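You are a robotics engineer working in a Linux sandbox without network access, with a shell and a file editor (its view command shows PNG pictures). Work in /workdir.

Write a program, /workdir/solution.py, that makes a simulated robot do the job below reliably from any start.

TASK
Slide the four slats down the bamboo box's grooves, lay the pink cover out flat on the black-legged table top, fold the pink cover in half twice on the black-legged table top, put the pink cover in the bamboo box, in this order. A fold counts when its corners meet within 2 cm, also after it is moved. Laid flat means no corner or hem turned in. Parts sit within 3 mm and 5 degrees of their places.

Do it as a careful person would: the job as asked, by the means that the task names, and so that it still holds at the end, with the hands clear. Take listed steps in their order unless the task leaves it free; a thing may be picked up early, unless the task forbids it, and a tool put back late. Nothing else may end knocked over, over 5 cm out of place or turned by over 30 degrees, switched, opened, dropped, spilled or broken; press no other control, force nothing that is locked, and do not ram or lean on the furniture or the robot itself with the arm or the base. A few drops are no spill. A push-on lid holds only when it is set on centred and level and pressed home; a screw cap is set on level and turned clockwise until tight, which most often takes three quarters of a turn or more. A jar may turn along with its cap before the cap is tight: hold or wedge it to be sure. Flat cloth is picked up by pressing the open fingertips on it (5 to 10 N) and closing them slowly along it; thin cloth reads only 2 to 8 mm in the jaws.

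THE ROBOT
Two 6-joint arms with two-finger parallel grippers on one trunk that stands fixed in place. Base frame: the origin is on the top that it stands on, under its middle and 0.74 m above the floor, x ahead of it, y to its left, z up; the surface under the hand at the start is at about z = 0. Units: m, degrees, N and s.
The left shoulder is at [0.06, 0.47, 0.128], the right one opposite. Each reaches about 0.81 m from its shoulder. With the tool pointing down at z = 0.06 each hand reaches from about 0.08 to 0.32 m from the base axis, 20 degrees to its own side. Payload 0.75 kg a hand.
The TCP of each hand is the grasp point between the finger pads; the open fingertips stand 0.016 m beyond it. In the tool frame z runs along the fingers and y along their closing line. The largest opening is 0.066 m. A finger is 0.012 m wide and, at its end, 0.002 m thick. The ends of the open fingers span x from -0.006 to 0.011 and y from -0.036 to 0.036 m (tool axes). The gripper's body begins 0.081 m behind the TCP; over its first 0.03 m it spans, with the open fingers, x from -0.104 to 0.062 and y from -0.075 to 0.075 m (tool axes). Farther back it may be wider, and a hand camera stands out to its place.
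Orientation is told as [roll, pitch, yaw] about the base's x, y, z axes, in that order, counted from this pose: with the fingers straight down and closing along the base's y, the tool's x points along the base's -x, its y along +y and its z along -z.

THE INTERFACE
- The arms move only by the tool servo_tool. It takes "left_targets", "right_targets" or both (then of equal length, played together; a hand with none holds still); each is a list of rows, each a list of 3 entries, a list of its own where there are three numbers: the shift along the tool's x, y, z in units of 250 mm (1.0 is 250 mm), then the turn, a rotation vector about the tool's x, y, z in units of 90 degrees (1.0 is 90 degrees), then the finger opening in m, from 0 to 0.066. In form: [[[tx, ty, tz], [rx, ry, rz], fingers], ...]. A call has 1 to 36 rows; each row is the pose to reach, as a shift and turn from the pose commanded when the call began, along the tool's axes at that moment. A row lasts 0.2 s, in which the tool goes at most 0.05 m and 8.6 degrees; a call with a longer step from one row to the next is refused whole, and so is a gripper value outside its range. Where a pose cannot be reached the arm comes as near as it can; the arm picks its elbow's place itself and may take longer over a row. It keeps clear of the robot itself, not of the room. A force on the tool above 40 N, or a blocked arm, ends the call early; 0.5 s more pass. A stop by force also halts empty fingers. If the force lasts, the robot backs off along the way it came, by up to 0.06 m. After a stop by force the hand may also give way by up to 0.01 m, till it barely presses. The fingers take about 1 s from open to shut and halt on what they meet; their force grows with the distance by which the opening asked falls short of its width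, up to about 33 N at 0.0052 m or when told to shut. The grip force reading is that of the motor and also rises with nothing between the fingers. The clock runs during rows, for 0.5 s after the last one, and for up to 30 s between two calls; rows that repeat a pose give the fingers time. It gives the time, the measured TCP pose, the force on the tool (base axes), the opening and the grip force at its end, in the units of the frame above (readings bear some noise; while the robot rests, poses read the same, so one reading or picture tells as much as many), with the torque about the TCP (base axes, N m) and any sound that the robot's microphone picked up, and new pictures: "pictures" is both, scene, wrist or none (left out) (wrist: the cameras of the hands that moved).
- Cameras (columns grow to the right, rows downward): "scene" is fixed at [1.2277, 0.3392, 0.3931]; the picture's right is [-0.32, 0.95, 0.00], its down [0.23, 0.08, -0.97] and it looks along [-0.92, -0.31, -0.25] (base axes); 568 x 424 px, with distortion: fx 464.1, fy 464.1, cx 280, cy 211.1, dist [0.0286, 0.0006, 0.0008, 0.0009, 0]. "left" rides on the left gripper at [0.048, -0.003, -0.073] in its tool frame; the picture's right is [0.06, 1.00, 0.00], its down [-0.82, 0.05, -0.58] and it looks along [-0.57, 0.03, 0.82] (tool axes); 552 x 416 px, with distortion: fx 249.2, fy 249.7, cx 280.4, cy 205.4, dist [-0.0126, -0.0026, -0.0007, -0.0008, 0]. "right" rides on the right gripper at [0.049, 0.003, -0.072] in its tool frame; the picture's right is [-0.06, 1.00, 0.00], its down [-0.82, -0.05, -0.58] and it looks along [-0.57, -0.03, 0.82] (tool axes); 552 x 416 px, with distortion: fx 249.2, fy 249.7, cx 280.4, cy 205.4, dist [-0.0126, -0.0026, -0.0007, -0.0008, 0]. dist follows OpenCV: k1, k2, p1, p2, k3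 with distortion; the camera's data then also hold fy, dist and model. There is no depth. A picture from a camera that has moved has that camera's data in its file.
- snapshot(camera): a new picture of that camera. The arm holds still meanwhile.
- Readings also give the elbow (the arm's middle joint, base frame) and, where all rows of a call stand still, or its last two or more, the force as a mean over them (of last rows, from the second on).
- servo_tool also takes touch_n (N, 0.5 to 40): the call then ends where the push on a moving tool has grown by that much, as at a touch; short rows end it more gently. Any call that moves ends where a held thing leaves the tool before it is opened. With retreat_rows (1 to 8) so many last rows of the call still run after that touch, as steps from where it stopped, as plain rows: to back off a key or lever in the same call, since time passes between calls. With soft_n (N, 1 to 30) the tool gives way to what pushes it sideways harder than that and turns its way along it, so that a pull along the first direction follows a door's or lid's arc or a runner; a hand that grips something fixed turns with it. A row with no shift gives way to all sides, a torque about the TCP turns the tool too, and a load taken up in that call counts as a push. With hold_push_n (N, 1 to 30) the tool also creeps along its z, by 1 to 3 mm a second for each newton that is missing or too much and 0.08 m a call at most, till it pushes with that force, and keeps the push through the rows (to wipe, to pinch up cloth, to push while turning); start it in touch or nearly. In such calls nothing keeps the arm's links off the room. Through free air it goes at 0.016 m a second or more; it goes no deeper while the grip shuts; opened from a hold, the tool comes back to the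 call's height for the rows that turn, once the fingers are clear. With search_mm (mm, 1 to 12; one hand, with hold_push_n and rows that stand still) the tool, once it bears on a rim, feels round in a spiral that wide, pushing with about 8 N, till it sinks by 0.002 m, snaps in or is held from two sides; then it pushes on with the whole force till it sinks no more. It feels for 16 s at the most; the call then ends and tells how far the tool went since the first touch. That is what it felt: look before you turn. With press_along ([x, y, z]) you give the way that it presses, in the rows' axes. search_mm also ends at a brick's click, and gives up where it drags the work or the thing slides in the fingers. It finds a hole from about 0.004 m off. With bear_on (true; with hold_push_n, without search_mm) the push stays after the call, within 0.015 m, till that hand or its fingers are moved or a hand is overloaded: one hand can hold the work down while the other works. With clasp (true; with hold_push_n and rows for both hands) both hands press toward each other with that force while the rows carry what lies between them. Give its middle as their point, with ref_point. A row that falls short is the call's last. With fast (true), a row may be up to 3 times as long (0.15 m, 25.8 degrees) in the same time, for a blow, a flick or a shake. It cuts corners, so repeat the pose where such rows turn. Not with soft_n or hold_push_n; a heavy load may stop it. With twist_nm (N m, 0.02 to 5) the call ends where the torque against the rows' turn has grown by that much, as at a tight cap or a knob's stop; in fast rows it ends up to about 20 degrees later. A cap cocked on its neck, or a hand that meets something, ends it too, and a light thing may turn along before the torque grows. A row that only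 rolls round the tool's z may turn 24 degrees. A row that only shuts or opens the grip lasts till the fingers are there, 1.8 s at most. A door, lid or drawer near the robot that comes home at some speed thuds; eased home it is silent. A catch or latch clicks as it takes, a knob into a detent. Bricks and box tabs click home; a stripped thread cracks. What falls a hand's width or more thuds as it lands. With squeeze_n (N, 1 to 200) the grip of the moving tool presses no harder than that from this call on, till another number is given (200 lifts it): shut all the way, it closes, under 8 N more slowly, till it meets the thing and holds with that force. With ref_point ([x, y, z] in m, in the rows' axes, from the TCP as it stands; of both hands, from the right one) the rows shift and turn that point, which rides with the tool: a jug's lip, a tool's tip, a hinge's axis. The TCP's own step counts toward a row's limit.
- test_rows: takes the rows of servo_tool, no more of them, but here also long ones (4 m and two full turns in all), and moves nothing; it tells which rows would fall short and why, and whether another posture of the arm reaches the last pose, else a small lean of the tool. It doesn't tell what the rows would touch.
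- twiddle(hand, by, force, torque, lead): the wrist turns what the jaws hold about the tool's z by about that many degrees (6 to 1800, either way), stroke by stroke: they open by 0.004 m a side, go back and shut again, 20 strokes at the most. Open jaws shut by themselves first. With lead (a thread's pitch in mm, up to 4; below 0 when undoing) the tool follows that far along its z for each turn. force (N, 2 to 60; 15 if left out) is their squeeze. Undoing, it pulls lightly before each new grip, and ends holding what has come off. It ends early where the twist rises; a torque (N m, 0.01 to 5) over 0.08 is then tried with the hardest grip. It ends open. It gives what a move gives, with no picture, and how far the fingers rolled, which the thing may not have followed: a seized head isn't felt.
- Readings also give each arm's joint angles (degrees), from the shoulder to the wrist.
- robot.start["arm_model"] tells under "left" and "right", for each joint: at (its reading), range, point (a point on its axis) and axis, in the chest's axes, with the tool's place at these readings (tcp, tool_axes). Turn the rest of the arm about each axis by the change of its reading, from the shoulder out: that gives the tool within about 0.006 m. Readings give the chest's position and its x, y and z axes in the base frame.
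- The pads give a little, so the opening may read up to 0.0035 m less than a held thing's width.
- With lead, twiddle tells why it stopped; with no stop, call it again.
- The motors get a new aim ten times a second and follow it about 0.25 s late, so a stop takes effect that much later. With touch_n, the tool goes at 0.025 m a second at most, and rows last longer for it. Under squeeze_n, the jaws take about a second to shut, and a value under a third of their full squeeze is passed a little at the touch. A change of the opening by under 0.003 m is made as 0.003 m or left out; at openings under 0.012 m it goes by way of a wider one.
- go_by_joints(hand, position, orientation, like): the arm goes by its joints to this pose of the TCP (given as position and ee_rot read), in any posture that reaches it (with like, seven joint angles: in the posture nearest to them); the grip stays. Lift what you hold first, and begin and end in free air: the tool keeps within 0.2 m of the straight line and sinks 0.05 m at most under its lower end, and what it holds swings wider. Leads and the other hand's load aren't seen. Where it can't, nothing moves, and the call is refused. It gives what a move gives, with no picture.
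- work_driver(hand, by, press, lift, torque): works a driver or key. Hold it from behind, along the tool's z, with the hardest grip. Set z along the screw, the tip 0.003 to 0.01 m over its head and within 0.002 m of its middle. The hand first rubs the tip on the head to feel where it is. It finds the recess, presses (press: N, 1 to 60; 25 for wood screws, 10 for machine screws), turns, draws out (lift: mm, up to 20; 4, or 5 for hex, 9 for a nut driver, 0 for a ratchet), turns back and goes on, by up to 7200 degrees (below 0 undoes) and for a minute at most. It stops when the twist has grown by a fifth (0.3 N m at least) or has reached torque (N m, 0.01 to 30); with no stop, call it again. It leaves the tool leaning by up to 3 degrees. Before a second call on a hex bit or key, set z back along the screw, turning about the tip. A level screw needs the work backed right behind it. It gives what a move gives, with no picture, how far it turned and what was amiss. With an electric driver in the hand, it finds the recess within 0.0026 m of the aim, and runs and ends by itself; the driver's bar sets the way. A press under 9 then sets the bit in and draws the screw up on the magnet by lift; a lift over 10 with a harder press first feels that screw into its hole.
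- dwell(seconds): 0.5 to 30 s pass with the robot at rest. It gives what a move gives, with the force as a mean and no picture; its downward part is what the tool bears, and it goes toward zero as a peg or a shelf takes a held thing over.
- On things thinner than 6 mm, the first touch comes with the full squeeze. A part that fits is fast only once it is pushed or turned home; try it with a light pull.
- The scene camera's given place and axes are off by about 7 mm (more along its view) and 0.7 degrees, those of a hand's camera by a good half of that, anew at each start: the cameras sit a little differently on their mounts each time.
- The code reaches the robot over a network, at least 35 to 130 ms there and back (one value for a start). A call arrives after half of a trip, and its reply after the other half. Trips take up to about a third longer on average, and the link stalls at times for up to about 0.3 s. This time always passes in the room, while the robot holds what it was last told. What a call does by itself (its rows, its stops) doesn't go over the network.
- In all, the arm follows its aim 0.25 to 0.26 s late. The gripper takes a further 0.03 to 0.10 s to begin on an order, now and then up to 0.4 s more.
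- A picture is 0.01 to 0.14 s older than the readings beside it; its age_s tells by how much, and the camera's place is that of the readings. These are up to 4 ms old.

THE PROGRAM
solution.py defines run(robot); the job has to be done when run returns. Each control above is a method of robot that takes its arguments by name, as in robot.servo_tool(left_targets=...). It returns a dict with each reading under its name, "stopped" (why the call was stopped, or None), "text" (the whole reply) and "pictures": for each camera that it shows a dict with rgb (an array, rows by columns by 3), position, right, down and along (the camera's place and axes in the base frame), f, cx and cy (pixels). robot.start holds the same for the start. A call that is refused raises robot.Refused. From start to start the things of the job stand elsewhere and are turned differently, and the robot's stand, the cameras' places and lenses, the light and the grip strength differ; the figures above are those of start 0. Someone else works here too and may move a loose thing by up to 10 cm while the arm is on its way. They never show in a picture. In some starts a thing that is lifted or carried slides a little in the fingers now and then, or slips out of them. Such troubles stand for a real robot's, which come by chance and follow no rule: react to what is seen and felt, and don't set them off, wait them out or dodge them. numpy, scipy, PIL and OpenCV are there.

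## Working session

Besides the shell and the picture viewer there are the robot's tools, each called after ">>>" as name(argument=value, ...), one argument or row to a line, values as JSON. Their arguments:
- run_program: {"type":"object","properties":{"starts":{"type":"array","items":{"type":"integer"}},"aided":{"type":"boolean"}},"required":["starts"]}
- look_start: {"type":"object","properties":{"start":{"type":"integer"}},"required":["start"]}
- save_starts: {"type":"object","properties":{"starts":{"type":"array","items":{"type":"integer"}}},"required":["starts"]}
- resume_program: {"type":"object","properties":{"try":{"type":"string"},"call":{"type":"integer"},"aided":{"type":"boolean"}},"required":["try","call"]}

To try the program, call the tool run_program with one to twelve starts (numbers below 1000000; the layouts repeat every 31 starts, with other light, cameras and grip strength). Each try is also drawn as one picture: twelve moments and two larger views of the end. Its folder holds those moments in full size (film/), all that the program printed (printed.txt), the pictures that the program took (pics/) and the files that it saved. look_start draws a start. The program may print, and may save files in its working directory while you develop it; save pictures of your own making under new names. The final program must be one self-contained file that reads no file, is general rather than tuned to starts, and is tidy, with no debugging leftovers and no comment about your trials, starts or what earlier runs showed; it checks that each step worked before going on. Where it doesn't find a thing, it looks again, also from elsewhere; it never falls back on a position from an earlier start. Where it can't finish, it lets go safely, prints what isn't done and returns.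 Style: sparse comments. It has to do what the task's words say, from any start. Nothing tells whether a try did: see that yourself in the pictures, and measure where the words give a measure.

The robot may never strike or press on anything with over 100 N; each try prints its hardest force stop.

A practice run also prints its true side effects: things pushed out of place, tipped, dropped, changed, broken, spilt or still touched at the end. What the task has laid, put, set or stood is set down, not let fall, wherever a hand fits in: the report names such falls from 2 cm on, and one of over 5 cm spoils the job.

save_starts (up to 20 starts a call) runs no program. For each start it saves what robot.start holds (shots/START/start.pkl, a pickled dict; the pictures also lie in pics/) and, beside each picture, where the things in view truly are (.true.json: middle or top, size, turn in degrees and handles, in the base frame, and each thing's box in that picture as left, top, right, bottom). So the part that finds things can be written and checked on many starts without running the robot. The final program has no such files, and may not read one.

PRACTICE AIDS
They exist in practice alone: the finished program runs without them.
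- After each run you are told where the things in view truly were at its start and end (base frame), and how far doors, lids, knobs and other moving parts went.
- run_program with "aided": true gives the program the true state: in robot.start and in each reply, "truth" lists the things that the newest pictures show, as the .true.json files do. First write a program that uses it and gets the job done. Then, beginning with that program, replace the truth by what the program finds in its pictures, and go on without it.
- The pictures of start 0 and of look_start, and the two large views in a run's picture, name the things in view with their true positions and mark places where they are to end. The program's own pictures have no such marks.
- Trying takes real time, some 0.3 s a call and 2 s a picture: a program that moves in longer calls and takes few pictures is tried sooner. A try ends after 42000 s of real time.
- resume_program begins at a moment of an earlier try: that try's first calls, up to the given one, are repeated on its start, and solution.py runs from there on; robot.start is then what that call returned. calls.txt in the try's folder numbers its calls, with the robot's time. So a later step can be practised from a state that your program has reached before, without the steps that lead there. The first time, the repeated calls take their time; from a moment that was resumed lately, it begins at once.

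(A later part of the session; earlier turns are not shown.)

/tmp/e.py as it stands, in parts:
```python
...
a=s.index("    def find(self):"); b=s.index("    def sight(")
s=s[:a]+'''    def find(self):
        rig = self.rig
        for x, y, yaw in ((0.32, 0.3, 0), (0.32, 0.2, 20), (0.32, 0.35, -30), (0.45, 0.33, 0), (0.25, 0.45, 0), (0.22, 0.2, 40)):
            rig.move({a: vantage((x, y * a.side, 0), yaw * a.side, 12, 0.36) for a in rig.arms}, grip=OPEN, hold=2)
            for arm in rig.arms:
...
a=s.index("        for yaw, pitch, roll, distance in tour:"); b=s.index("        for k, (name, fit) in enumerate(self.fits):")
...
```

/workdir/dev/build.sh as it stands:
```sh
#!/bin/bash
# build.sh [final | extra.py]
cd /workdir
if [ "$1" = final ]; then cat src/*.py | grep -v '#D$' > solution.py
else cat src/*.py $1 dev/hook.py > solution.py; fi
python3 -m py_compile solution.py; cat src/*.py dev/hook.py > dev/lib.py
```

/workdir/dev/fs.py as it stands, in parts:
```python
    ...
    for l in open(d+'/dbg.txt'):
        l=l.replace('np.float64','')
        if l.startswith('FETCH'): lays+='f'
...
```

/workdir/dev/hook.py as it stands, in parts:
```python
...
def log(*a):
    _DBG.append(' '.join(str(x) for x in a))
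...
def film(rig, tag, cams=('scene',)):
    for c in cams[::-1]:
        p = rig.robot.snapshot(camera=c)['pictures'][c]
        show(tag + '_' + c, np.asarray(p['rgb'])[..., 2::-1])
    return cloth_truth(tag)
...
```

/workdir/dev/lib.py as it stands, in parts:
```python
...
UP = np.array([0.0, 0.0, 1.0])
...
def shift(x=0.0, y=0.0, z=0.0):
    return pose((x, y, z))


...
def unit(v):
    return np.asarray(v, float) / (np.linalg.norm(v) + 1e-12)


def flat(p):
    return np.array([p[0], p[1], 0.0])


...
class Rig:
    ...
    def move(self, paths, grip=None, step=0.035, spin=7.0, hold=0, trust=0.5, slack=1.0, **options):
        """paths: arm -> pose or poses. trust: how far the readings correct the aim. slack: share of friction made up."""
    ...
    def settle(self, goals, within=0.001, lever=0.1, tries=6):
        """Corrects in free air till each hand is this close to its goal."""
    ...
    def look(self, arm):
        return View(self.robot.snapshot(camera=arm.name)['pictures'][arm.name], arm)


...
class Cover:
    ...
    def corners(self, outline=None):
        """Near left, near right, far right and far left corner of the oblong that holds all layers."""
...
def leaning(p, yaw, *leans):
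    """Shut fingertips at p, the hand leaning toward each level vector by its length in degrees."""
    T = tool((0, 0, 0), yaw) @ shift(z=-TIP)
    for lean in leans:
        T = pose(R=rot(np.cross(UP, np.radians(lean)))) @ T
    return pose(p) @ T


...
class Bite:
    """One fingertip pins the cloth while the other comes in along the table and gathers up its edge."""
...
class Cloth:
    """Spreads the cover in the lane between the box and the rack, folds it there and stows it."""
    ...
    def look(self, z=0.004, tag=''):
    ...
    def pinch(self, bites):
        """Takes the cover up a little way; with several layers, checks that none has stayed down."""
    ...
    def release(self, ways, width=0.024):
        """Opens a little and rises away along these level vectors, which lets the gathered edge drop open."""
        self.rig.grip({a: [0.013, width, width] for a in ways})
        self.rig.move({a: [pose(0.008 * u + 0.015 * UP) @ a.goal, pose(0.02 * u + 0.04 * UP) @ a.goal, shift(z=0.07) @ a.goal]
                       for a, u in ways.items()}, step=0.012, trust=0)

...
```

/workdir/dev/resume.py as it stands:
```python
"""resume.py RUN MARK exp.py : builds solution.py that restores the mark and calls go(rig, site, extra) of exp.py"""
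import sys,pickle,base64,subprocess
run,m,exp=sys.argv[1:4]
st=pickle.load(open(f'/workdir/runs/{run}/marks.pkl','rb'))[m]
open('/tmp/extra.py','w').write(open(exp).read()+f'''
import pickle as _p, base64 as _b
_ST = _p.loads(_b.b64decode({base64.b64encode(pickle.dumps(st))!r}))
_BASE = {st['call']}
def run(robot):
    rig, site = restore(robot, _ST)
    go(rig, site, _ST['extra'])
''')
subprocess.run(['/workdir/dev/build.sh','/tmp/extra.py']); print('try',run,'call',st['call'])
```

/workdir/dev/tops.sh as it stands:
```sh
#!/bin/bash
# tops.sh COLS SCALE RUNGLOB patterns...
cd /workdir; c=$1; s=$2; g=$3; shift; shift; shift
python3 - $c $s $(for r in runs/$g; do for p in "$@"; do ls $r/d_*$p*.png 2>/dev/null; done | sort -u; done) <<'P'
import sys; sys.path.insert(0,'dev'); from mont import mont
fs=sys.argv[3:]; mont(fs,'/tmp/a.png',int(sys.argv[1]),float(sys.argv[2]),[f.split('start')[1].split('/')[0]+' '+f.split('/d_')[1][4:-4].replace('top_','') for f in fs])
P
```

>>> run_program(
  starts=[21,22,23,24,25,26,27,28],
  aided=true,
)

```text
start 21: the program ran to its end; ended at 2624 s after 1175 calls; force stops 2, the hardest at 49 N; side effects: none; picture: runs/051_start21/film.png
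truly, at the start (base frame, m): side slat middle [0.279, 0.357, 0.034], turned 9.0 degrees; side slat middle [0.286, 0.308, 0.034], turned 9.0 degrees; side slat middle [0.294, 0.259, 0.034], turned 9.0 degrees; side slat middle [0.302, 0.209, 0.034], turned 9.0 degrees; pink cover middle [0.355, -0.059, 0.021], its own corners [[0.281, 0.054, 0.04], [0.318, -0.106, 0.003], [0.369, -0.193, 0.003], [0.449, 0.079, 0.01]], 32% lying open; bamboo box top [0.305, -0.4, 0.009], turned 0.0 degrees; bamboo box middle [0.305, -0.4, 0.031], turned -90.0 degrees; slat insert middle [0.29, 0.283, 0.012], turned -81.0 degrees; yellow t-shirt middle [0.594, -0.5, 0.035], its own corners (two of the hem, then the upper outer ends) [[0.513, -0.495, 0.002], [0.589, -0.477, 0.001], [0.61, -0.598, 0.001], [0.533, -0.427, 0.003]], the middle of its top edge [0.686, -0.552, 0.002], 17% lying open
truly, at the end (base frame, m): side slat middle [0.318, -0.313, 0.035], turned -179.0 degrees; side slat middle [0.195, -0.439, 0.035], turned -89.0 degrees; side slat middle [0.445, -0.436, 0.035], turned -89.0 degrees; side slat middle [0.322, -0.562, 0.035], turned -179.0 degrees; pink cover middle [0.321, -0.437, 0.022], its own corners [[0.238, -0.525, 0.012], [0.239, -0.526, 0.034], [0.226, -0.528, 0.024], [0.227, -0.525, 0.018]], 26% lying open; black-legged table top top [0.29, -0.05, 0.0], turned -90.0 degrees; bamboo box top [0.32, -0.438, 0.009], turned 1.0 degrees; bamboo box middle [0.32, -0.438, 0.031], turned -89.0 degrees; slat insert middle [0.286, 0.28, 0.012], turned -81.0 degrees; yellow t-shirt middle [0.594, -0.5, 0.035], its own corners (two of the hem, then the upper outer ends) [[0.513, -0.495, 0.002], [0.589, -0.477, 0.001], [0.61, -0.598, 0.001], [0.533, -0.427, 0.003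]], the middle of its top edge [0.686, -0.552, 0.002], 17% lying open; panel insert middle [0.23, -0.345, -0.228], turned -90.0 degrees

start 22: the program ran to its end; ended at 2580 s after 1197 calls; force stops 0; side effects: none; picture: runs/051_start22/film.png
truly, at the start (base frame, m): side slat middle [0.307, 0.339, 0.034], turned 8.0 degrees; side slat middle [0.314, 0.29, 0.034], turned 8.0 degrees; side slat middle [0.321, 0.24, 0.034], turned 8.0 degrees; side slat middle [0.329, 0.191, 0.034], turned 8.0 degrees; pink cover middle [0.355, -0.059, 0.021], its own corners [[0.281, 0.054, 0.04], [0.318, -0.106, 0.003], [0.369, -0.193, 0.003], [0.449, 0.079, 0.01]], 32% lying open; bamboo box top [0.305, -0.4, 0.009], turned 0.0 degrees; bamboo box middle [0.305, -0.4, 0.031], turned -90.0 degrees; slat insert middle [0.318, 0.265, 0.012], turned -82.0 degrees; yellow t-shirt middle [0.594, -0.5, 0.035], its own corners (two of the hem, then the upper outer ends) [[0.513, -0.495, 0.002], [0.589, -0.477, 0.001], [0.61, -0.598, 0.001], [0.533, -0.427, 0.003]], the middle of its top edge [0.686, -0.552, 0.002], 17% lying open
truly, at the end (base frame, m): side slat middle [0.305, -0.274, 0.035], turned -179.0 degrees; side slat middle [0.432, -0.396, 0.035], turned -89.0 degrees; side slat middle [0.182, -0.402, 0.035], turned -89.0 degrees; side slat middle [0.309, -0.524, 0.035], turned -179.0 degrees; pink cover middle [0.311, -0.392, 0.022], its own corners [[0.227, -0.482, 0.012], [0.224, -0.479, 0.032], [0.215, -0.476, 0.019], [0.215, -0.475, 0.012]], 26% lying open; black-legged table top top [0.29, -0.05, 0.0], turned -90.0 degrees; bamboo box top [0.307, -0.399, 0.009], turned 1.0 degrees; bamboo box middle [0.307, -0.399, 0.031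], turned -89.0 degrees; slat insert middle [0.317, 0.294, 0.012], turned -82.0 degrees; yellow t-shirt middle [0.594, -0.5, 0.035], its own corners (two of the hem, then the upper outer ends) [[0.513, -0.495, 0.002], [0.589, -0.477, 0.001], [0.61, -0.598, 0.001], [0.533, -0.427, 0.003]], the middle of its top edge [0.686, -0.552, 0.002], 17% lying open

start 23: the program ran to its end; ended at 1581 s after 765 calls; force stops 0; side effects: none; picture: runs/051_start23/film.png
truly, at the start (base frame, m): side slat middle [0.312, 0.347, 0.034], turned 9.0 degrees; side slat middle [0.32, 0.297, 0.034], turned 9.0 degrees; side slat middle [0.328, 0.248, 0.034], turned 9.0 degrees; side slat middle [0.337, 0.199, 0.034], turned 9.0 degrees; pink cover middle [0.355, -0.059, 0.021], its own corners [[0.281, 0.054, 0.04], [0.318, -0.106, 0.003], [0.369, -0.193, 0.003], [0.449, 0.079, 0.01]], 32% lying open; black-legged table top top [0.29, -0.05, 0.0], turned -90.0 degrees; bamboo box top [0.305, -0.4, 0.009], turned 0.0 degrees; bamboo box middle [0.305, -0.4, 0.031], turned -90.0 degrees; yellow t-shirt middle [0.594, -0.5, 0.035], its own corners (two of the hem, then the upper outer ends) [[0.513, -0.495, 0.002], [0.589, -0.477, 0.001], [0.61, -0.598, 0.001], [0.533, -0.427, 0.003]], the middle of its top edge [0.686, -0.552, 0.002], 17% lying open; slat insert middle [0.324, 0.273, 0.012], turned -81.0 degrees
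truly, at the end (base frame, m): side slat middle [0.302, -0.274, 0.035], turned -180.0 degrees; side slat middle [0.428, -0.398, 0.035], turned -90.0 degrees; side slat middle [0.178, -0.399, 0.035], turned -90.0 degrees; side slat middle [0.303, -0.524, 0.035], turned -180.0 degrees; pink cover middle [0.305, -0.396, 0.022], its own corners [[0.207, -0.479, 0.024], [0.208, -0.48, 0.019], [0.214, -0.48, 0.012], [0.222, -0.48, 0.035]], 26% lying open; black-legged table top top [0.29, -0.05, 0.0], turned -90.0 degrees; bamboo box top [0.303, -0.399, 0.009], turned 0.0 degrees; bamboo box middle [0.303, -0.399, 0.031], turned -90.0 degrees; slat insert middle [0.324, 0.293, 0.012], turned -81.0 degrees; yellow t-shirt middle [0.594, -0.5, 0.035], its own corners (two of the hem, then the upper outer ends) [[0.513, -0.495, 0.002], [0.589, -0.477, 0.001], [0.61, -0.598, 0.001], [0.533, -0.427, 0.003]], the middle of its top edge [0.686, -0.552, 0.002], 17% lying open

start 24: the program ran to its end; ended at 2185 s after 1028 calls; force stops 0; side effects: none; picture: runs/051_start24/film.png
truly, at the start (base frame, m): side slat middle [0.321, 0.336, 0.034], turned 6.0 degrees; side slat middle [0.325, 0.286, 0.034], turned 6.0 degrees; side slat middle [0.33, 0.237, 0.034], turned 6.0 degrees; side slat middle [0.335, 0.187, 0.034], turned 6.0 degrees; pink cover middle [0.355, -0.059, 0.021], its own corners [[0.281, 0.054, 0.04], [0.318, -0.106, 0.003], [0.369, -0.193, 0.003], [0.449, 0.079, 0.01]], 32% lying open; bamboo box top [0.305, -0.4, 0.009], turned 0.0 degrees; slat insert middle [0.328, 0.262, 0.012], turned -84.0 degrees; bamboo box middle [0.305, -0.4, 0.031], turned -90.0 degrees; yellow t-shirt middle [0.594, -0.5, 0.035], its own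 corners (two of the hem, then the upper outer ends) [[0.513, -0.495, 0.002], [0.589, -0.477, 0.001], [0.61, -0.598, 0.001], [0.533, -0.427, 0.003]], the middle of its top edge [0.686, -0.552, 0.002], 17% lying open
truly, at the end (base frame, m): side slat middle [0.295, -0.274, 0.035], turned -177.0 degrees; side slat middle [0.425, -0.393, 0.035], turned -88.0 degrees; side slat middle [0.175, -0.403, 0.035], turned -87.0 degrees; side slat middle [0.306, -0.523, 0.035], turned -177.0 degrees; pink cover middle [0.299, -0.387, 0.023], its own corners [[0.219, -0.483, 0.012], [0.21, -0.471, 0.015], [0.21, -0.479, 0.025], [0.224, -0.488, 0.029]], 26% lying open; black-legged table top top [0.29, -0.05, 0.0], turned -90.0 degrees; bamboo box top [0.3, -0.398, 0.009], turned 3.0 degrees; bamboo box middle [0.3, -0.398, 0.031], turned -87.0 degrees; slat insert middle [0.328, 0.286, 0.012], turned -85.0 degrees; yellow t-shirt middle [0.594, -0.5, 0.035], its own corners (two of the hem, then the upper outer ends) [[0.513, -0.495, 0.002], [0.589, -0.477, 0.001], [0.61, -0.598, 0.001], [0.533, -0.427, 0.003]], the middle of its top edge [0.686, -0.552, 0.002], 17% lying open

start 25: the program ran to its end; ended at 1307 s after 619 calls; force stops 0; side effects: none; picture: runs/051_start25/film.png
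truly, at the start (base frame, m): side slat middle [0.335, 0.343, 0.034], turned 15.0 degrees; side slat middle [0.348, 0.295, 0.034], turned 15.0 degrees; side slat middle [0.361, 0.246, 0.034], turned 15.0 degrees; side slat middle [0.374, 0.198, 0.034], turned 15.0 degrees; pink cover middle [0.355, -0.059, 0.021], its own corners [[0.281, 0.054, 0.04], [0.318, -0.106, 0.003], [0.369, -0.193, 0.003], [0.449, 0.079, 0.01]], 32% lying open; bamboo box top [0.305, -0.4, 0.009], turned 0.0 degrees; slat insert middle [0.355, 0.27, 0.012], turned -75.0 degrees; bamboo box middle [0.305, -0.4, 0.031], turned -90.0 degrees; yellow t-shirt middle [0.594, -0.5, 0.035], its own corners (two of the hem, then the upper outer ends) [[0.513, -0.495, 0.002], [0.589, -0.477, 0.001], [0.61, -0.598, 0.001], [0.533, -0.427, 0.003]], the middle of its top edge [0.686, -0.552, 0.002], 17% lying open
truly, at the end (base frame, m): side slat middle [0.306, -0.28, 0.035], turned 179.0 degrees; side slat middle [0.18, -0.403, 0.035], turned -91.0 degrees; side slat middle [0.43, -0.407, 0.035], turned -91.0 degrees; side slat middle [0.303, -0.53, 0.035], turned 179.0 degrees; pink cover middle [0.304, -0.4, 0.023], its own corners [[0.215, -0.492, 0.023], [0.221, -0.494, 0.017], [0.22, -0.49, 0.012], [0.228, -0.496, 0.034]], 25% lying open; black-legged table top top [0.29, -0.05, 0.0], turned -90.0 degrees; bamboo box top [0.305, -0.405, 0.009], turned -1.0 degrees; bamboo box middle [0.305, -0.405, 0.031], turned -91.0 degrees; slat insert middle [0.352, 0.301, 0.012], turned -75.0 degrees; yellow t-shirt middle [0.594, -0.5, 0.035], its own corners (two of the hem, then the upper outer ends) [[0.513, -0.495, 0.002], [0.589, -0.477, 0.001], [0.61, -0.598, 0.001], [0.533, -0.427, 0.003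]], the middle of its top edge [0.686, -0.552, 0.002], 17% lying open

start 26: the program ran to its end; ended at 2278 s after 1038 calls; force stops 0; side effects: none; picture: runs/051_start26/film.png
truly, at the start (base frame, m): side slat middle [0.308, 0.355, 0.034], turned 11.0 degrees; side slat middle [0.317, 0.306, 0.034], turned 11.0 degrees; side slat middle [0.327, 0.257, 0.034], turned 11.0 degrees; side slat middle [0.337, 0.208, 0.034], turned 11.0 degrees; pink cover middle [0.355, -0.059, 0.021], its own corners [[0.281, 0.054, 0.04], [0.318, -0.106, 0.003], [0.369, -0.193, 0.003], [0.449, 0.079, 0.01]], 32% lying open; black-legged table top top [0.29, -0.05, 0.0], turned -90.0 degrees; bamboo box top [0.305, -0.4, 0.009], turned 0.0 degrees; bamboo box middle [0.305, -0.4, 0.031], turned -90.0 degrees; yellow t-shirt middle [0.594, -0.5, 0.035], its own corners (two of the hem, then the upper outer ends) [[0.513, -0.495, 0.002], [0.589, -0.477, 0.001], [0.61, -0.598, 0.001], [0.533, -0.427, 0.003]], the middle of its top edge [0.686, -0.552, 0.002], 17% lying open; slat insert middle [0.322, 0.282, 0.012], turned -79.0 degrees
truly, at the end (base frame, m): side slat middle [0.313, -0.276, 0.035], turned 180.0 degrees; side slat middle [0.187, -0.401, 0.035], turned -90.0 degrees; side slat middle [0.438, -0.402, 0.035], turned -90.0 degrees; side slat middle [0.311, -0.526, 0.035], turned 180.0 degrees; pink cover middle [0.314, -0.394, 0.023], its own corners [[0.224, -0.484, 0.033], [0.222, -0.485, 0.02], [0.218, -0.477, 0.016], [0.234, -0.478, 0.012]], 25% lying open; black-legged table top top [0.29, -0.05, 0.0], turned -90.0 degrees; bamboo box top [0.312, -0.401, 0.009], turned 0.0 degrees; bamboo box middle [0.312, -0.401,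 0.031], turned -90.0 degrees; slat insert middle [0.322, 0.298, 0.012], turned -79.0 degrees; yellow t-shirt middle [0.594, -0.5, 0.035], its own corners (two of the hem, then the upper outer ends) [[0.513, -0.495, 0.002], [0.589, -0.477, 0.001], [0.61, -0.598, 0.001], [0.533, -0.427, 0.003]], the middle of its top edge [0.686, -0.552, 0.002], 17% lying open

start 27: the program ran to its end; ended at 2078 s after 985 calls; force stops 0; side effects: none; picture: runs/051_start27/film.png
truly, at the start (base frame, m): side slat middle [0.3, 0.353, 0.034], turned -7.0 degrees; side slat middle [0.294, 0.304, 0.034], turned -7.0 degrees; side slat middle [0.288, 0.254, 0.034], turned -7.0 degrees; side slat middle [0.282, 0.205, 0.034], turned -7.0 degrees; pink cover middle [0.355, -0.059, 0.021], its own corners [[0.281, 0.054, 0.04], [0.318, -0.106, 0.003], [0.369, -0.193, 0.003], [0.449, 0.079, 0.01]], 32% lying open; black-legged table top top [0.29, -0.05, 0.0], turned -90.0 degrees; bamboo box top [0.305, -0.4, 0.009], turned 0.0 degrees; slat insert middle [0.291, 0.279, 0.012], turned -97.0 degrees; bamboo box middle [0.305, -0.4, 0.031], turned -90.0 degrees; yellow t-shirt middle [0.594, -0.5, 0.035], its own corners (two of the hem, then the upper outer ends) [[0.513, -0.495, 0.002], [0.589, -0.477, 0.001], [0.61, -0.598, 0.001], [0.533, -0.427, 0.003]], the middle of its top edge [0.686, -0.552, 0.002], 17% lying open
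truly, at the end (base frame, m): side slat middle [0.303, -0.278, 0.035], turned -179.0 degrees; side slat middle [0.431, -0.4, 0.035], turned -89.0 degrees; side slat middle [0.181, -0.406, 0.035], turned -89.0 degrees; side slat middle [0.308, -0.528, 0.035], turned -179.0 degrees; pink cover middle [0.309, -0.403, 0.023], its own corners [[0.229, -0.49, 0.012], [0.23, -0.498, 0.029], [0.214, -0.491, 0.02], [0.218, -0.488, 0.016]], 25% lying open; black-legged table top top [0.29, -0.05, 0.0], turned -90.0 degrees; bamboo box top [0.306, -0.403, 0.009], turned 1.0 degrees; bamboo box middle [0.306, -0.403, 0.031], turned -89.0 degrees; slat insert middle [0.291, 0.29, 0.012], turned -97.0 degrees; yellow t-shirt middle [0.594, -0.5, 0.035], its own corners (two of the hem, then the upper outer ends) [[0.513, -0.495, 0.002], [0.589, -0.477, 0.001], [0.61, -0.598, 0.001], [0.533, -0.427, 0.003]], the middle of its top edge [0.686, -0.552, 0.002], 17% lying open

start 28: the program ran to its end; ended at 1443 s after 683 calls; force stops 0; side effects: none; picture: runs/051_start28/film.png
truly, at the start (base frame, m): side slat middle [0.323, 0.357, 0.034], turned 1.0 degrees; side slat middle [0.324, 0.307, 0.034], turned 1.0 degrees; side slat middle [0.325, 0.257, 0.034], turned 1.0 degrees; side slat middle [0.326, 0.207, 0.034], turned 1.0 degrees; pink cover middle [0.355, -0.059, 0.021], its own corners [[0.281, 0.054, 0.04], [0.318, -0.106, 0.003], [0.369, -0.193, 0.003], [0.449, 0.079, 0.01]], 32% lying open; bamboo box top [0.305, -0.4, 0.009], turned 0.0 degrees; bamboo box middle [0.305, -0.4, 0.031], turned -90.0 degrees; yellow t-shirt middle [0.594, -0.5, 0.035], its own corners (two of the hem, then the upper outer ends) [[0.513, -0.495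, 0.002], [0.589, -0.477, 0.001], [0.61, -0.598, 0.001], [0.533, -0.427, 0.003]], the middle of its top edge [0.686, -0.552, 0.002], 17% lying open; slat insert middle [0.324, 0.282, 0.012], turned -89.0 degrees
truly, at the end (base frame, m): side slat middle [0.303, -0.28, 0.035], turned 180.0 degrees; side slat middle [0.427, -0.405, 0.035], turned -90.0 degrees; side slat middle [0.177, -0.403, 0.035], turned -90.0 degrees; side slat middle [0.301, -0.53, 0.035], turned 180.0 degrees; pink cover middle [0.304, -0.399, 0.022], its own corners [[0.204, -0.483, 0.017], [0.208, -0.487, 0.022], [0.215, -0.485, 0.031], [0.222, -0.483, 0.012]], 25% lying open; black-legged table top top [0.29, -0.05, 0.0], turned -90.0 degrees; bamboo box top [0.302, -0.405, 0.009], turned 0.0 degrees; bamboo box middle [0.302, -0.405, 0.031], turned -90.0 degrees; slat insert middle [0.324, 0.283, 0.012], turned -89.0 degrees; yellow t-shirt middle [0.594, -0.5, 0.035], its own corners (two of the hem, then the upper outer ends) [[0.513, -0.495, 0.002], [0.589, -0.477, 0.001], [0.61, -0.598, 0.001], [0.533, -0.427, 0.003]], the middle of its top edge [0.686, -0.552, 0.002], 17% lying open
```

```bash
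cd /workdir && python3 dev/fs.py 051; grep -l Traceback runs/051*/dbg.txt; grep -h -B1 "STOP" runs/051_start21/dbg.txt | grep -v reach | cut -c1-300 | head; grep -h "real time" runs/051*/dbg.txt | tr '\n' ';'; bash dev/tops.sh 8 1 '051_*' '_gap'
```

```text
051_21 STOP STOP STOP STOP L | 1: L1,11 R-7,12 ~-1,10 -6,7 | 2: -10,2 -13,-3 -3,1 [13] ~4,8 5,0 | e: -7,0 -9,-1 1,-1 [10] ~12.0
051_21 STOP SLIP STOP STOP SLIP STOP SLIP STOP SLIP STOP STOP SLIP STOP ffffffLLfffLLfLLL | 1: L6,8 R-3,15 ~8,9 2,9 | 2: -7,8 -8,1 -3,2 [11] ~-4,6 5,-3 | e: -8,7 -8,3 -1,2 [11] ~9.4
051_21 fffLL | 1: L1,8 R-1,14 ~5,9 5,9 | 2: -8,2 -17,2 -3,-1 [17] ~-6,4 8,-5 | e: -14,9 -16,10 -1,5 [19] ~47.9
051_21 STOP SLIP STOP SLIP STOP SLIP STOP SLIP SLIP fffffffffLLL | 1: L1,8 R-8,14 ~1,7 1,10 | 2: -8,0 -12,0 -3,5 [12] ~-3,6 6,5 | e: -11,0 -12,-3 1,-1 [13] ~15.2 
051_22 STOP STOP STOP STOP L | 1: L2,9 R-6,10 ~1,8 -1,6 | 2: -8,2 -15,0 -2,0 [15] ~0,10 8,-2 | e: -9,2 -11,-1 2,-1 [13] ~14.6
051_22 STOP SLIP STOP fffL | 1: L7,9 R-2,16 ~-1,10 3,9 | 2: -9,6 -9,7 -2,7 [11] ~3,7 9,0 | e: -10,7 -7,11 1,8 [13] ~56.5
051_22 STOP SLIP STOP STOP SLIP ffLfLLLL | 1: L7,8 R-3,9 ~8,7 3,6 | 2: -7,6 -11,-3 2,-2 [13] ~-3,8 10,-7 | e: -6,-1 -6,-6 7,-7 [14] ~14.4
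051_22 STOP STOP SLIP STOP SLIP STOP SLIP STOP STOP STOP fffffffffLL | 1: L3,9 R-9,15 ~2,12 -5,12 | 2: -9,4 -13,-1 -8,11 [14] ~-1,7 6,5 | e: -8,0 -8,-1 -1,9 [12] ~39.3
051_22 fLL | 1: L3,8 R-2,17 ~6,9 8,9 | 2: -8,4 -11,7 -5,6 [13] ~-1,6 7,-2 | e: -12,7 -12,6 -3,3 [14] ~13.8 
051_23 STOP STOP STOP STOP L | 1: L3,10 R-5,13 ~3,9 -3,8 | 2: -10,3 -18,-1 -5,-3 [18] ~-2,6 10,-5 | e: -11,2 -22,1 -9,-1 [22] ~15.7
051_23 STOP SLIP ffffLL | 1: L8,8 R-1,15 ~8,8 2,10 | 2: -6,9 -10,-3 -4,-5 [14] ~0,7 7,-11 | e: -6,12 -7,0 -1,-2 [15] ~8.8
051_23 STOP SLIP fLLL | 1: L3,10 R-17,15 ~6,6 -3,9 | 2: -9,3 -9,7 162,165 [236] ~0,-39 10,-2
051_23 STOP STOP SLIP LLfL | 1: L1,5 R-4,8 ~4,5 -2,5 | 2: -4,0 -12,4 2,5 [14] ~5,7 5,-1 | e: -6,0 -7,1 8,0 [15] ~16.3 
051_24 STOP STOP STOP STOP LL | 1: L4,12 R-8,14 ~2,10 2,10 | 2: -10,1 -9,-4 1,-1 [11] ~2,8 8,0 | e: -14,-4 -13,-6 -3,-7 [15] ~12.1
051_24 SLIP STOP SLIP fffffL | 1: L-3,9 R-24,12 ~1,9 -10,8 | 2: -7,-5 -8,-3 160,163 [237] ~-5,2 8,-6 | e: -13,-2 -13,-2 180,191 [273]
051_24 STOP SLIP SLIP SLIP fffffLL | 1: L-1,8 R-3,10 ~4,8 2,8 | 2: -7,0 -9,-3 2,-2 [11] ~4,7 15,-1 | e: -8,-7 -10,-5 2,-6 [12] ~12.7
051_24 ffLLL | 1: L9,5 R3,11 ~12,6 10,11 | 2: -5,10 -5,6 3,-1 [14] ~-2,6 10,-15 | e: -9,12 -9,4 5,-5 [22] ~17.4 
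051_25 STOP STOP STOP STOP L | 1: L2,6 R-6,7 ~0,7 -5,7 | 2: -5,0 -19,-2 -3,1 [19] ~5,8 7,4 | e: 0,-2 -12,-2 1,0 [13] ~17.3
051_25 ffLffLLL | 1: L9,6 R-3,12 ~10,5 7,8 | 2: -4,8 -13,10 -1,6 [16] ~3,7 7,-3 | e: -10,5 -15,9 1,6 [17] ~24.6
051_25 fL | 1: L2,6 R-2,11 ~4,6 1,6 | 2: -5,2 -14,0 -2,-4 [14] ~1,8 8,-3 | e: 1,-4 -5,-2 8,-6 [14] ~15.1 
051_26 STOP STOP STOP STOP L | 1: L2,10 R-6,11 ~0,8 -3,6 | 2: -9,1 -20,1 -5,-1 [20] ~-2,5 7,-1 | e: -9,0 -12,2 2,-1 [14] ~15.1
051_26 STOP SLIP STOP SLIP ffffffffffffLLLL | 1: L3,6 R-7,11 ~4,10 -5,12 | 2: -6,3 -22,3 -9,9 [22] ~0,6 4,3 | e: -9,3 -18,7 -6,9 [19] ~14.3
051_26 STOP SLIP STOP SLIP fffffffffL | 1: L17,-4 R6,12 ~21,-1 7,12 | 2: 3,19 -6,6 1,-1 [20] ~1,7 3,5 | e: 4,24 -5,15 5,6 [24] ~36.3
051_26 SLIP fffffffL | 1: L12,10 R-9,17 ~10,13 -1,11 | 2: -11,12 -13,-2 -9,4 [16] ~-6,6 7,-7 | e: -16,1 -12,-7 -10,-6 [16] ~5.5 
051_27 STOP STOP STOP L | 1: L3,11 R-6,11 ~1,9 1,5 | 2: -10,3 -14,-10 4,-8 [18] ~-6,8 14,-7 | e: -10,4 -11,-3 6,-7 [19] ~20.3
051_27 fffffffLLLL | 1: L2,12 R-25,17 ~4,9 -14,12 | 2: -11,1 -11,1 162,170 [242] ~-6,-1 6,-10 | e: -16,4 -19,7 188,250 [320]
051_27 STOP SLIP STOP SLIP fffffLL | 1: L4,9 R-11,12 ~5,8 4,8 | 2: -7,4 -13,4 -1,11 [14] ~2,4 6,8 | e: -14,-1 -18,-2 -7,5 [18] ~15.7
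051_27 fLL | 1: L11,8 R-7,13 ~10,7 5,9 | 2: -7,10 -14,4 0,6 [15] ~5,7 9,-4 | e: -19,11 -21,8 -6,9 [22] ~67.5
051_27 STOP SLIP fLLL | 1: L6,10 R3,7 ~2,11 5,5 | 2: -7,4 -15,3 -2,-2 [15] ~-8,7 7,-5 | e: -11,2 -15,-1 1,-8 [17] ~17.5 
051_28 STOP STOP STOP L | 1: L1,11 R-2,10 ~2,8 1,7 | 2: -9,2 -12,-8 1,-13 [18] ~-2,10 11,-9 | e: -10,7 -10,-1 3,-10 [21] ~17.4
051_28 fffffLLL | 1: L6,7 R-5,12 ~11,8 2,7 | 2: -7,7 -12,0 2,-2 [14] ~0,6 12,-9 | e: -10,4 -8,-1 5,-6 [18] ~15.1
051_28 STOP STOP STOP fffffffffLLL | 1: L4,10 R-6,15 ~8,10 4,10 | 2: -10,5 -6,2 1,8 [11] ~1,4 14,3 | e: -18,0 -14,-4 -7,-2 [18] ~14.1 
1 32 med [ 3.2  8.5 -5.4 12.2] sd [4.2 2.9 5.8 2.7]
est1 32 med [4.2 8.1 1.4 8.2] sd [4.5 2.4 5.1 2.1]
t 32 med [ -8.   3. -12.  -4.] sd [2.9 4.  2.5 5.8]
fold2 32 med [ -7.5   3.  -12.    0.5  -1.5   1.   14.4] sd [2.7 4.5 4.  4.4 5.6 7.  5.4]
est2 32 med [ 0.3  6.7  7.4 -2.5] sd [3.7 3.4 2.9 5.2]
end 31 med [-10.   2. -12.  -1.   1.  -1.  16.] sd [5.  5.4 4.5 5.8 6.1 6.7 5.3]
  move 136.7 17 stopped in row 17 (right hand): the force on the tool changed by as much as was asked; the commanded pose now lies on the row's line, as far along as the tool got ('r', [317.1, -528.0, 44.1], [0.0, 0.0, 0.0], [0.0, 0.0, 0.0], 0.005, [-1.2, 0.2, 3.3])
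  STOP ["stopped in row 17 (right hand): the force on the tool changed by as much as was asked; the commanded pose now lies on the row's line, as far along as the tool got"]
--
  move 289.1 17 stopped in row 17 (right hand): the force on the tool changed by as much as was asked; the commanded pose now lies on the row's line, as far along as the tool got ('r', [435.2, -390.0, 48.3], [0.0, 0.0, 0.0], [0.0, 0.0, 0.0], 0.005, [0.6, 1.0, 4.6])
  STOP ["stopped in row 17 (right hand): the force on the tool changed by as much as was asked; the commanded pose now lies on the row's line, as far along as the tool got"]
--
  move 426.4 17 stopped in row 17 (right hand): the force on the tool changed by as much as was asked; the commanded pose now lies on the row's line, as far along as the tool got ('r', [178.1, -380.6, 45.8], [0.0, 0.0, 0.0], [0.0, 0.0, 0.0], 0.005, [-0.2, 2.1, 1.6])
  STOP ["stopped in row 17 (right hand): the force on the tool changed by as much as was asked; the commanded pose now lies on the row's line, as far along as the tool got"]
--
  move 511.7 17 stopped in row 17 (right hand): the force on the tool changed by as much as was asked; the commanded pose now lies on the row's line, as far along as the tool got ('r', [327.4, -280.5, 45.1], [0.0, 0.0, 0.0], [0.0, 0.0, 0.0], 0.005, [-0.7, -0.5, 5.9])
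real time 7387 cpu 144;real time 7185 cpu 108;real time 4743 cpu 74;real time 6455 cpu 103;real time 3709 cpu 64;real time 6285 cpu 104;real time 6188 cpu 79;real time 4168 cpu 78;
```

View /tmp/a.png

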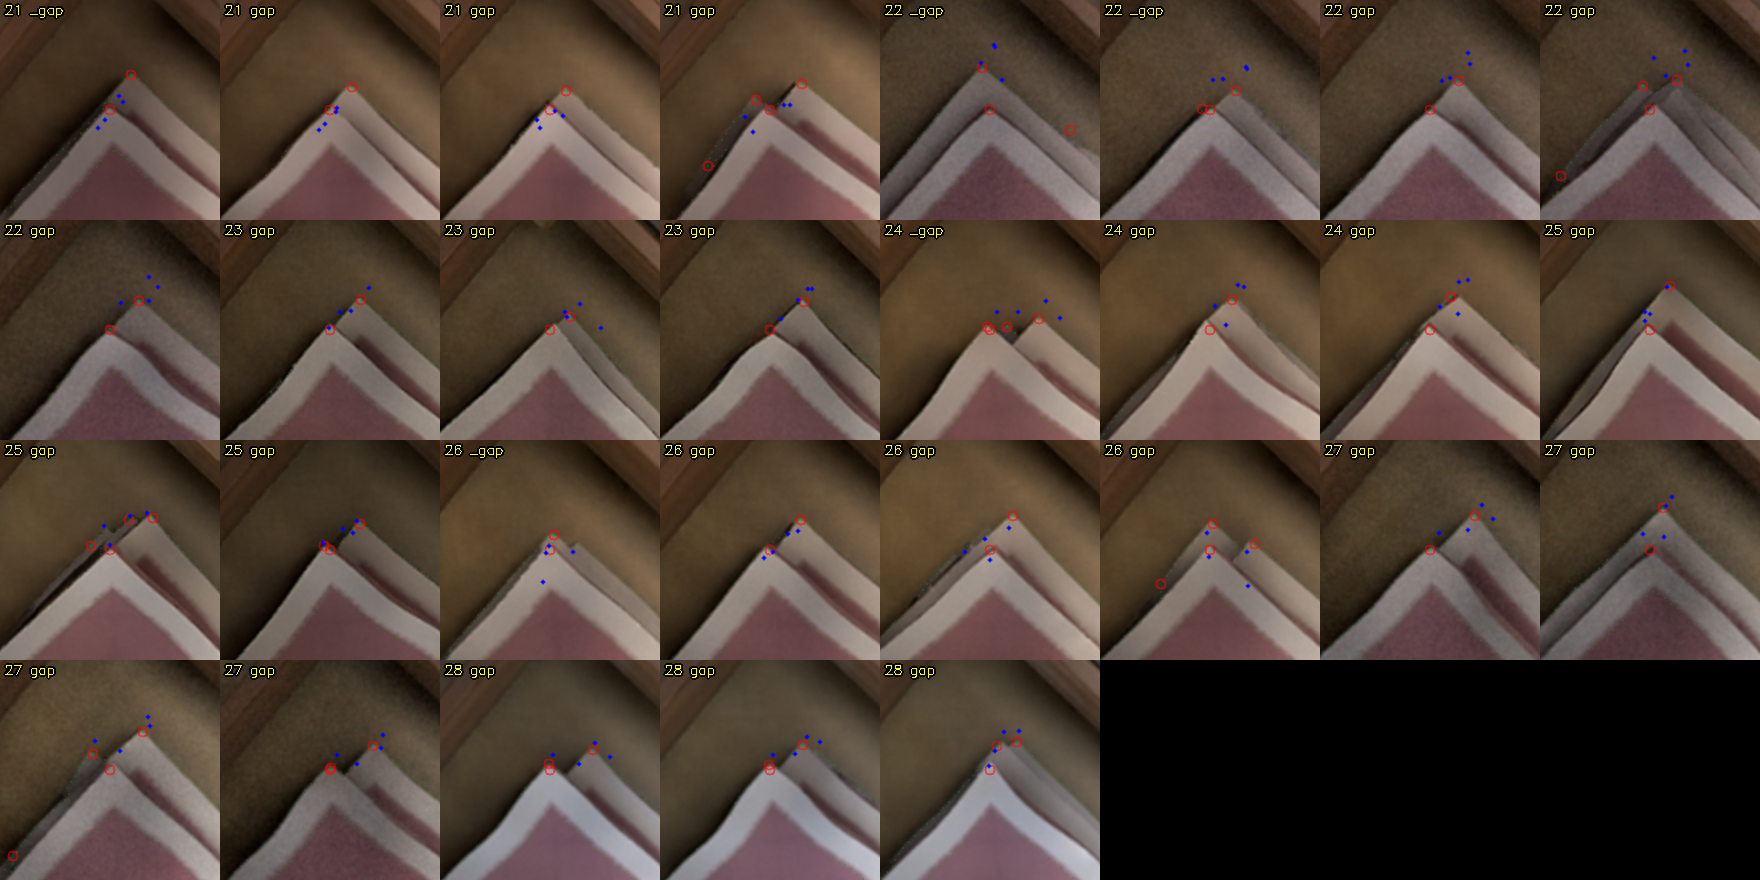

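```bash
cd /workdir && grep -l "'pat'\|'fixed'" exp/* old/*/* 2>/dev/null; grep -h "TRUE \(pat\|fixed\)" -B30 runs/0[1-4]*/dbg.txt | grep "TRUE \(pat\|fixed\|fold2\)" | cut -c1-120 | head -20; grep -h "^FETCH\|^PINCH\|^SLIPPED\|^  STOP" runs/051_start26/dbg.txt | sed 's/np.float64//g; s/, /,/g' | cut -c1-190 | sed -n 9,48p
```

```text
FETCH right 19 [250.5,-401.9,32.0] 32
PINCH [('right',0.0,0,22,[-2.4,4.2,-9.8])]
FETCH right 18 [261.0,-397.3,32.0] 44
PINCH [('right',0.0,0,23,[-5.7,3.6,-11.1])]
FETCH right 15 [280.3,-387.1,32.0] 97
PINCH [('right',0.0,0,26,[-5.5,0.3,-10.3])]
FETCH right 14 [286.4,-474.4,32.0] 86
PINCH [('right',0.0,0,24,[-6.0,1.2,-12.5])]
FETCH right 14 [285.2,-475.5,32.0] 87
PINCH [('right',0.0,0,24,[-6.7,0.4,-12.9])]
FETCH right 14 [284.8,-387.9,32.0] 83
PINCH [('right',0.0,0,27,[-5.9,1.9,-10.3])]
FETCH right 12 [261.1,-408.7,32.0] 7
PINCH [('right',0.0,0,24,[0.5,4.9,-14.2])]
FETCH right 13 [266.5,-409.4,32.0] 176
PINCH [('right',0.0,0,9,[0.6,6.4,-12.7])]
FETCH right 14 [387.9,-405.2,32.0] 144
PINCH [('right',0.0039,0,35,[3.3,4.4,-12.4])]
FETCH right 30 [315.4,-105.6,32.0] 106
PINCH [('right',0.0,0,45,[-5.1,-1.3,-21.1])]
FETCH right 32 [321.1,-107.9,32.0] 106
PINCH [('right',0.0,0,44,[-4.8,-0.7,-21.5])]
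FETCH right 31 [421.9,-115.4,32.0] 32
PINCH [('right',0.0045,0,33,[6.8,-5.2,-23.8])]
PINCH [('left',0.0036,17,37,[-6.3,-3.6,-7.2]),('right',0.0042,17,39,[0.7,-5.8,-11.6])]
PINCH [('left',0.0042,8,31,[-0.9,-6.4,-14.8]),('right',0.0042,8,39,[0.9,-3.1,-16.4])]
  STOP ['stopped in row 11 (left hand): the held thing left the tool; the commanded pose is now the measured one']
SLIPPED stopped in row 11 (left hand): the held thing left the tool; the commanded pose is now the measured one [0.0,0.0042]
PINCH [('left',0.0062,28,23,[6.0,-1.6,-1.5]),('right',0.0045,28,28,[-5.5,1.5,-9.1])]
PINCH [('left',0.0,0,39,[-4.1,2.7,-16.0]),('right',0.0087,0,48,[-6.1,-1.2,-15.8])]
PINCH [('left',0.0034,17,9,[2.2,-7.3,-13.5]),('right',0.007,31,7,[15.8,-1.8,-13.4])]
PINCH [('left',0.0031,9,30,[-5.6,2.5,1.6]),('right',0.0039,9,33,[-4.5,0.9,1.8])]
  STOP ['stopped in row 7 (left hand): the held thing left the tool; the commanded pose is now the measured one']
SLIPPED stopped in row 7 (left hand): the held thing left the tool; the commanded pose is now the measured one [0.0,0.0039]
PINCH [('left',0.0084,0,36,[7.4,3.1,-15.9]),('right',0.0042,0,49,[6.3,-1.2,-16.6])]
PINCH [('left',0.0039,0,15,[4.5,-0.0,0.6]),('right',0.0062,0,29,[2.6,-0.3,-0.4])]
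PINCH [('left',0.0098,27,17,[9.1,-3.7,2.9]),('right',0.007,27,26,[7.3,4.7,3.0])]
PINCH [('right',0.0084,0,25,[-1.8,-1.2,-2.2])]
FETCH right 19 [267.8,-397.8,32.0] 40
PINCH [('right',0.0,0,25,[-4.5,3.5,-11.6])]
```

```bash
cd /workdir && python3 - <<'E'
import glob,re,ast,collections
C=collections.Counter(); S=[]
for d in sorted(glob.glob('runs/051*')):
    ls=[l.replace('np.float64','') for l in open(d+'/dbg.txt')]; last=None; nm=0
    for i,l in enumerate(ls):
        if l.startswith('FETCH'): last='fetch'
        if l.startswith('HEMS'): last='hem'; hem=l
        if l.startswith('FOLDED') or l.startswith('TRUE turned'): last='fold'
        if l.startswith('PINCH'):
            p=ast.literal_eval(l[6:]); ok=min(x[1] for x in p)>0.0022; k0=min(x[4][2] for x in p)<-6
            C[last,k0,ok]+=1; nm=0
        if l.startswith('margins'): nm+=1
        if l.startswith('SLIPPED'): S.append((d[-2:],last,nm,[x[1] for x in p],re.sub(r'stopped in|; the.*?one|the held thing left the tool','',l[8:].strip())[:70], re.findall(r'\]\],\s*\(?([\d.]+)',hem)[:1] if last=='hem' else ''))
print(C)
for s in S: print(*s)
E
```

```text
Counter({('hem', True, True): 64, ('hem', False, True): 63, ('fold', False, True): 63, ('fetch', True, False): 58, ('fetch', True, True): 58, ('hem', True, False): 52, ('fetch', False, False): 1})
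21 fetch 2 [0.0086]  row 3 (right hand):  [0.0659, 0.0] 
21 hem 1 [0.0042, 0.0078]  row 3 (left hand):  [0.0, 0.0076] ['0.138']
21 hem 2 [0.0046, 0.0048]  row 11 (right hand):  [0.0044, 0.0] ['0.138']
21 hem 1 [0.0032, 0.0023] None [0.0019, 0.0023] ['0.138']
21 hem 2 [0.0042, 0.0082]  row 13 (left hand):  [0.0, 0.0069] ['0.138']
21 fetch 1 [0.0034]  row 4 (right hand):  [0.0659, 0.0] 
21 fetch 1 [0.004]  row 4 (right hand):  [0.0657, 0.0] 
21 fetch 1 [0.0036]  row 4 (right hand):  [0.0659, 0.0] 
21 hem 2 [0.0042, 0.0048]  row 7 (right hand):  [0.004, 0.0] ['0.118']
21 fetch 3 [0.0027] None [0.0657, 0.0021] 
22 hem 2 [0.0043, 0.0041]  row 8 (left hand):  [0.0, 0.004] ['0.138']
22 fetch 1 [0.0036]  row 4 (right hand):  [0.0657, 0.0] 
22 hem 2 [0.0033, 0.0039]  row 14 (right hand):  [0.0031, 0.0] ['0.158']
22 fetch 1 [0.0032]  row 9 (right hand):  [0.0658, 0.0] 
22 hem 1 [0.0042, 0.0025]  row 3 (right hand):  [0.0041, 0.0] ['0.138']
22 hem 1 [0.005, 0.0036]  row 3 (right hand):  [0.0041, 0.0] ['0.138']
23 hem 2 [0.004, 0.0037]  row 8 (left hand):  [0.0, 0.0035] ['0.138']
23 hem 1 [0.0057, 0.0055]  row 3 (right hand):  [0.0053, 0.0] ['0.138']
23 fetch 1 [0.0044]  row 4 (right hand):  [0.0658, 0.0] 
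24 hem 2 [0.0053, 0.0042] None [0.0021, 0.0038] ['0.158']
24 hem 4 [0.0049, 0.0038] None [0.0, 0.0035] ['0.118']
24 hem 1 [0.0049, 0.0038]  row 4 (right hand):  [0.0046, 0.0] ['0.138']
24 hem 2 [0.008, 0.0046] None [0.0035, 0.0021] ['0.118']
24 hem 1 [0.0024, 0.0042] None [0.0024, 0.0021] ['0.138']
26 hem 2 [0.0042, 0.0042]  row 11 (left hand):  [0.0, 0.0042] ['0.138']
26 hem 2 [0.0031, 0.0039]  row 7 (left hand):  [0.0, 0.0039] ['0.146']
26 fetch 1 [0.0025] None [0.0658, 0.002] 
26 hem 4 [0.0031, 0.0073]  row 22 (right hand):  [0.0028, 0.0] ['0.158']
26 hem 4 [0.0031, 0.0036] None [0.002, 0.0025] ['0.118']
27 fetch 2 [0.0087]  row 15 (right hand):  [0.0661, 0.0] 
27 hem 4 [0.0042, 0.0023]  row 22 (left hand):  [0.0, 0.0023] ['0.138']
27 hem 1 [0.0046, 0.0034]  row 4 (right hand):  [0.0042, 0.0] ['0.138']
```

```bash
cd /workdir && cat > exp/i3.py <<'E'
def state(rig, tag):
    t = film(rig, tag); t = t[np.argsort(t[:, 2])]
    log('ST', tag, (t[0] * 1e3).round().astype(int).tolist(), ((t[1:] - t[0]) * 1e3).round().astype(int).tolist()); return t
def go(rig, site, extra):
    cloth = Cloth(rig, site); cloth.lane = extra['lane']; cloth.lays = 1
    cover = cloth.look(0.018, 'fold2'); c = cover.corners(); arm = cloth.taker
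    rig.move({cloth.giver: cloth.giver.rest})
    t = state(rig, 'start')
    for way, yaw, extra_push in (((1, 0, 0), 90, 0.0), ((1, 0, 0), 90, 0.006), ((0, 1, 0), 0, 0.003)):
        way = np.array(way, float); side = np.array([1, 1, 0]) - way
        top = flat(t[-1]) + 0.016 * side + 0.003 * UP
        at = lambda s, z=0: leaning(top + s * way + z * UP, yaw)
        rig.move({arm: [at(-0.035, 0.06), at(-0.035, 0.01)]}, grip=0.0); rig.settle({arm: at(-0.035, 0.01)}, 0.002)
        rig.move({arm: at(-0.035)}, step=0.004)
        rig.move({arm: at(-0.004 + extra_push)}, step=0.004, hold=2)
        state(rig, 'pushed')
        rig.move({arm: [at(-0.03), at(-0.03, 0.08)]}, step=0.008)
        t = state(rig, 'after')
    for width, push in ((0.036, 6), (0.044, 6), (0.054, 6), (0.044, 9), (0.066, 8), (0.03, 9)):
        Bite.KINDS[0] = (width, width + 0.012, push, 0)
        cover = cloth.look(0.018, 'fold2'); c = cover.corners()
        bites = [Bite(a, p - 0.035 * a.side * unit(c[0] - c[1]), unit(c[2] - c[1]), -90 * a.side, 0, 27) for a, p in zip(rig.arms, c[:2])]
        ok = cloth.pinch(bites)
        if ok:
            g = {a: a.goal for a in rig.arms}
            rig.move({a: shift(z=0.06) @ T for a, T in g.items()}, step=0.02, hold=2, trust=0)
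            log('TRY', width, push, [a.width for a in rig.arms]); state(rig, 'lift')
            rig.move({a: shift(z=0.018) @ T for a, T in g.items()}, step=0.02, trust=0)
            cloth.release({a: np.array([-1.0, 0, 0]) for a in rig.arms}, 0.04)
        else: log('TRY', width, push, 'empty')
E
python3 dev/resume.py 048_start10 fold2 exp/i3.py
```

```text
try 048_start10 call 275
```

>>> resume_program(
  try="048_start10",
  call=275,
  aided=true,
)

```text
start 10: the program ran to its end; ended at 723 s after 105 calls; force stops 0; side effects: none; picture: runs/052_start10/film.png
truly, at the start (base frame, m): side slat middle [0.313, 0.337, 0.034], turned 11.0 degrees; side slat middle [0.322, 0.288, 0.034], turned 11.0 degrees; side slat middle [0.331, 0.239, 0.034], turned 11.0 degrees; side slat middle [0.34, 0.19, 0.034], turned 11.0 degrees; pink cover middle [0.355, -0.059, 0.021], its own corners [[0.281, 0.054, 0.04], [0.318, -0.106, 0.003], [0.369, -0.193, 0.003], [0.449, 0.079, 0.01]], 32% lying open; bamboo box top [0.305, -0.4, 0.009], turned 0.0 degrees; slat insert middle [0.327, 0.263, 0.012], turned -79.0 degrees; bamboo box middle [0.305, -0.4, 0.031], turned -90.0 degrees; yellow t-shirt middle [0.594, -0.5, 0.035], its own corners (two of the hem, then the upper outer ends) [[0.513, -0.495, 0.002], [0.589, -0.477, 0.001], [0.61, -0.598, 0.001], [0.533, -0.427, 0.003]], the middle of its top edge [0.686, -0.552, 0.002], 17% lying open
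truly, at the end (base frame, m): side slat middle [0.306, -0.27, 0.035], turned 180.0 degrees; side slat middle [0.18, -0.393, 0.035], turned -90.0 degrees; side slat middle [0.43, -0.395, 0.035], turned -90.0 degrees; side slat middle [0.304, -0.519, 0.035], turned 179.0 degrees; pink cover middle [0.269, -0.035, 0.015], its own corners [[0.165, -0.089, 0.011], [0.186, -0.124, 0.008], [0.226, -0.12, 0.013], [0.198, -0.077, 0.011]], 25% lying open; black-legged table top top [0.29, -0.05, 0.0], turned -90.0 degrees; bamboo box top [0.305, -0.395, 0.009], turned 0.0 degrees; slat insert middle [0.326, 0.295, 0.012], turned -80.0 degrees; bamboo box middle [0.305, -0.395, 0.031], turned -90.0 degrees
```

```bash
cd /workdir && grep '^ST \|^TRY\|^PINCH\|STOP\|Error' runs/052_*/dbg.txt | sed 's/np.float64//g; s/, /,/g' | cut -c1-150
```

```text
ST start [132,-125,6] [[-7,4,4],[-14,4,9],[0,1,16]]
ST pushed [138,-125,5] [[-4,4,3],[-1,4,9],[8,3,30]]
ST after [133,-125,6] [[-6,5,3],[-10,5,8],[1,1,16]]
ST pushed [146,-125,4] [[-4,4,3],[-1,5,9],[5,2,25]]
ST after [137,-125,5] [[-6,5,3],[-11,5,7],[-1,0,18]]
ST pushed [135,-115,7] [[-6,4,3],[-13,5,7],[-1,8,17]]
ST after [134,-122,5] [[-6,5,3],[-13,5,7],[0,1,17]]
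PINCH [('left',0.0,27,18,[-7.0,-3.1,-4.6]),('right',0.0043,27,12,[-6.9,2.7,-3.4])]
TRY 0.036 6 empty
PINCH [('left',0.0113,27,17,[-4.7,-8.0,-3.1]),('right',0.0074,27,14,[-5.2,0.5,-3.3])]
TRY 0.044 6 [0.0105,0.0068]
ST lift [137,-116,10] [[-6,22,1],[27,-1,39],[40,-5,73]]
PINCH [('left',0.0125,27,19,[-6.3,-5.2,-3.4]),('right',0.0072,27,15,[-7.3,3.0,-3.0])]
TRY 0.054 6 [0.012,0.0072]
ST lift [137,-96,9] [[-4,17,3],[59,-23,55],[61,-22,105]]
PINCH [('left',0.0127,27,23,[-6.3,-6.7,-4.4]),('right',0.0097,27,13,[-5.4,7.4,-2.5])]
TRY 0.044 9 [0.0122,0.0088]
ST lift [154,-100,9] [[-3,22,2],[36,-18,24],[24,-14,56]]
PINCH [('left',0.0159,27,23,[-7.3,-10.0,-4.6]),('right',0.0151,27,16,[-7.7,6.0,-3.2])]
TRY 0.066 8 [0.0152,0.0146]
ST lift [180,-66,4] [[33,-20,27],[36,-52,37],[53,-51,62]]
PINCH [('left',0.0133,27,24,[-9.0,-7.2,-5.2]),('right',0.013,27,16,[-5.1,4.4,-2.4])]
TRY 0.03 9 [0.013,0.0123]
ST lift [168,-84,11] [[44,-3,13],[22,-26,42],[58,-35,46]]
```

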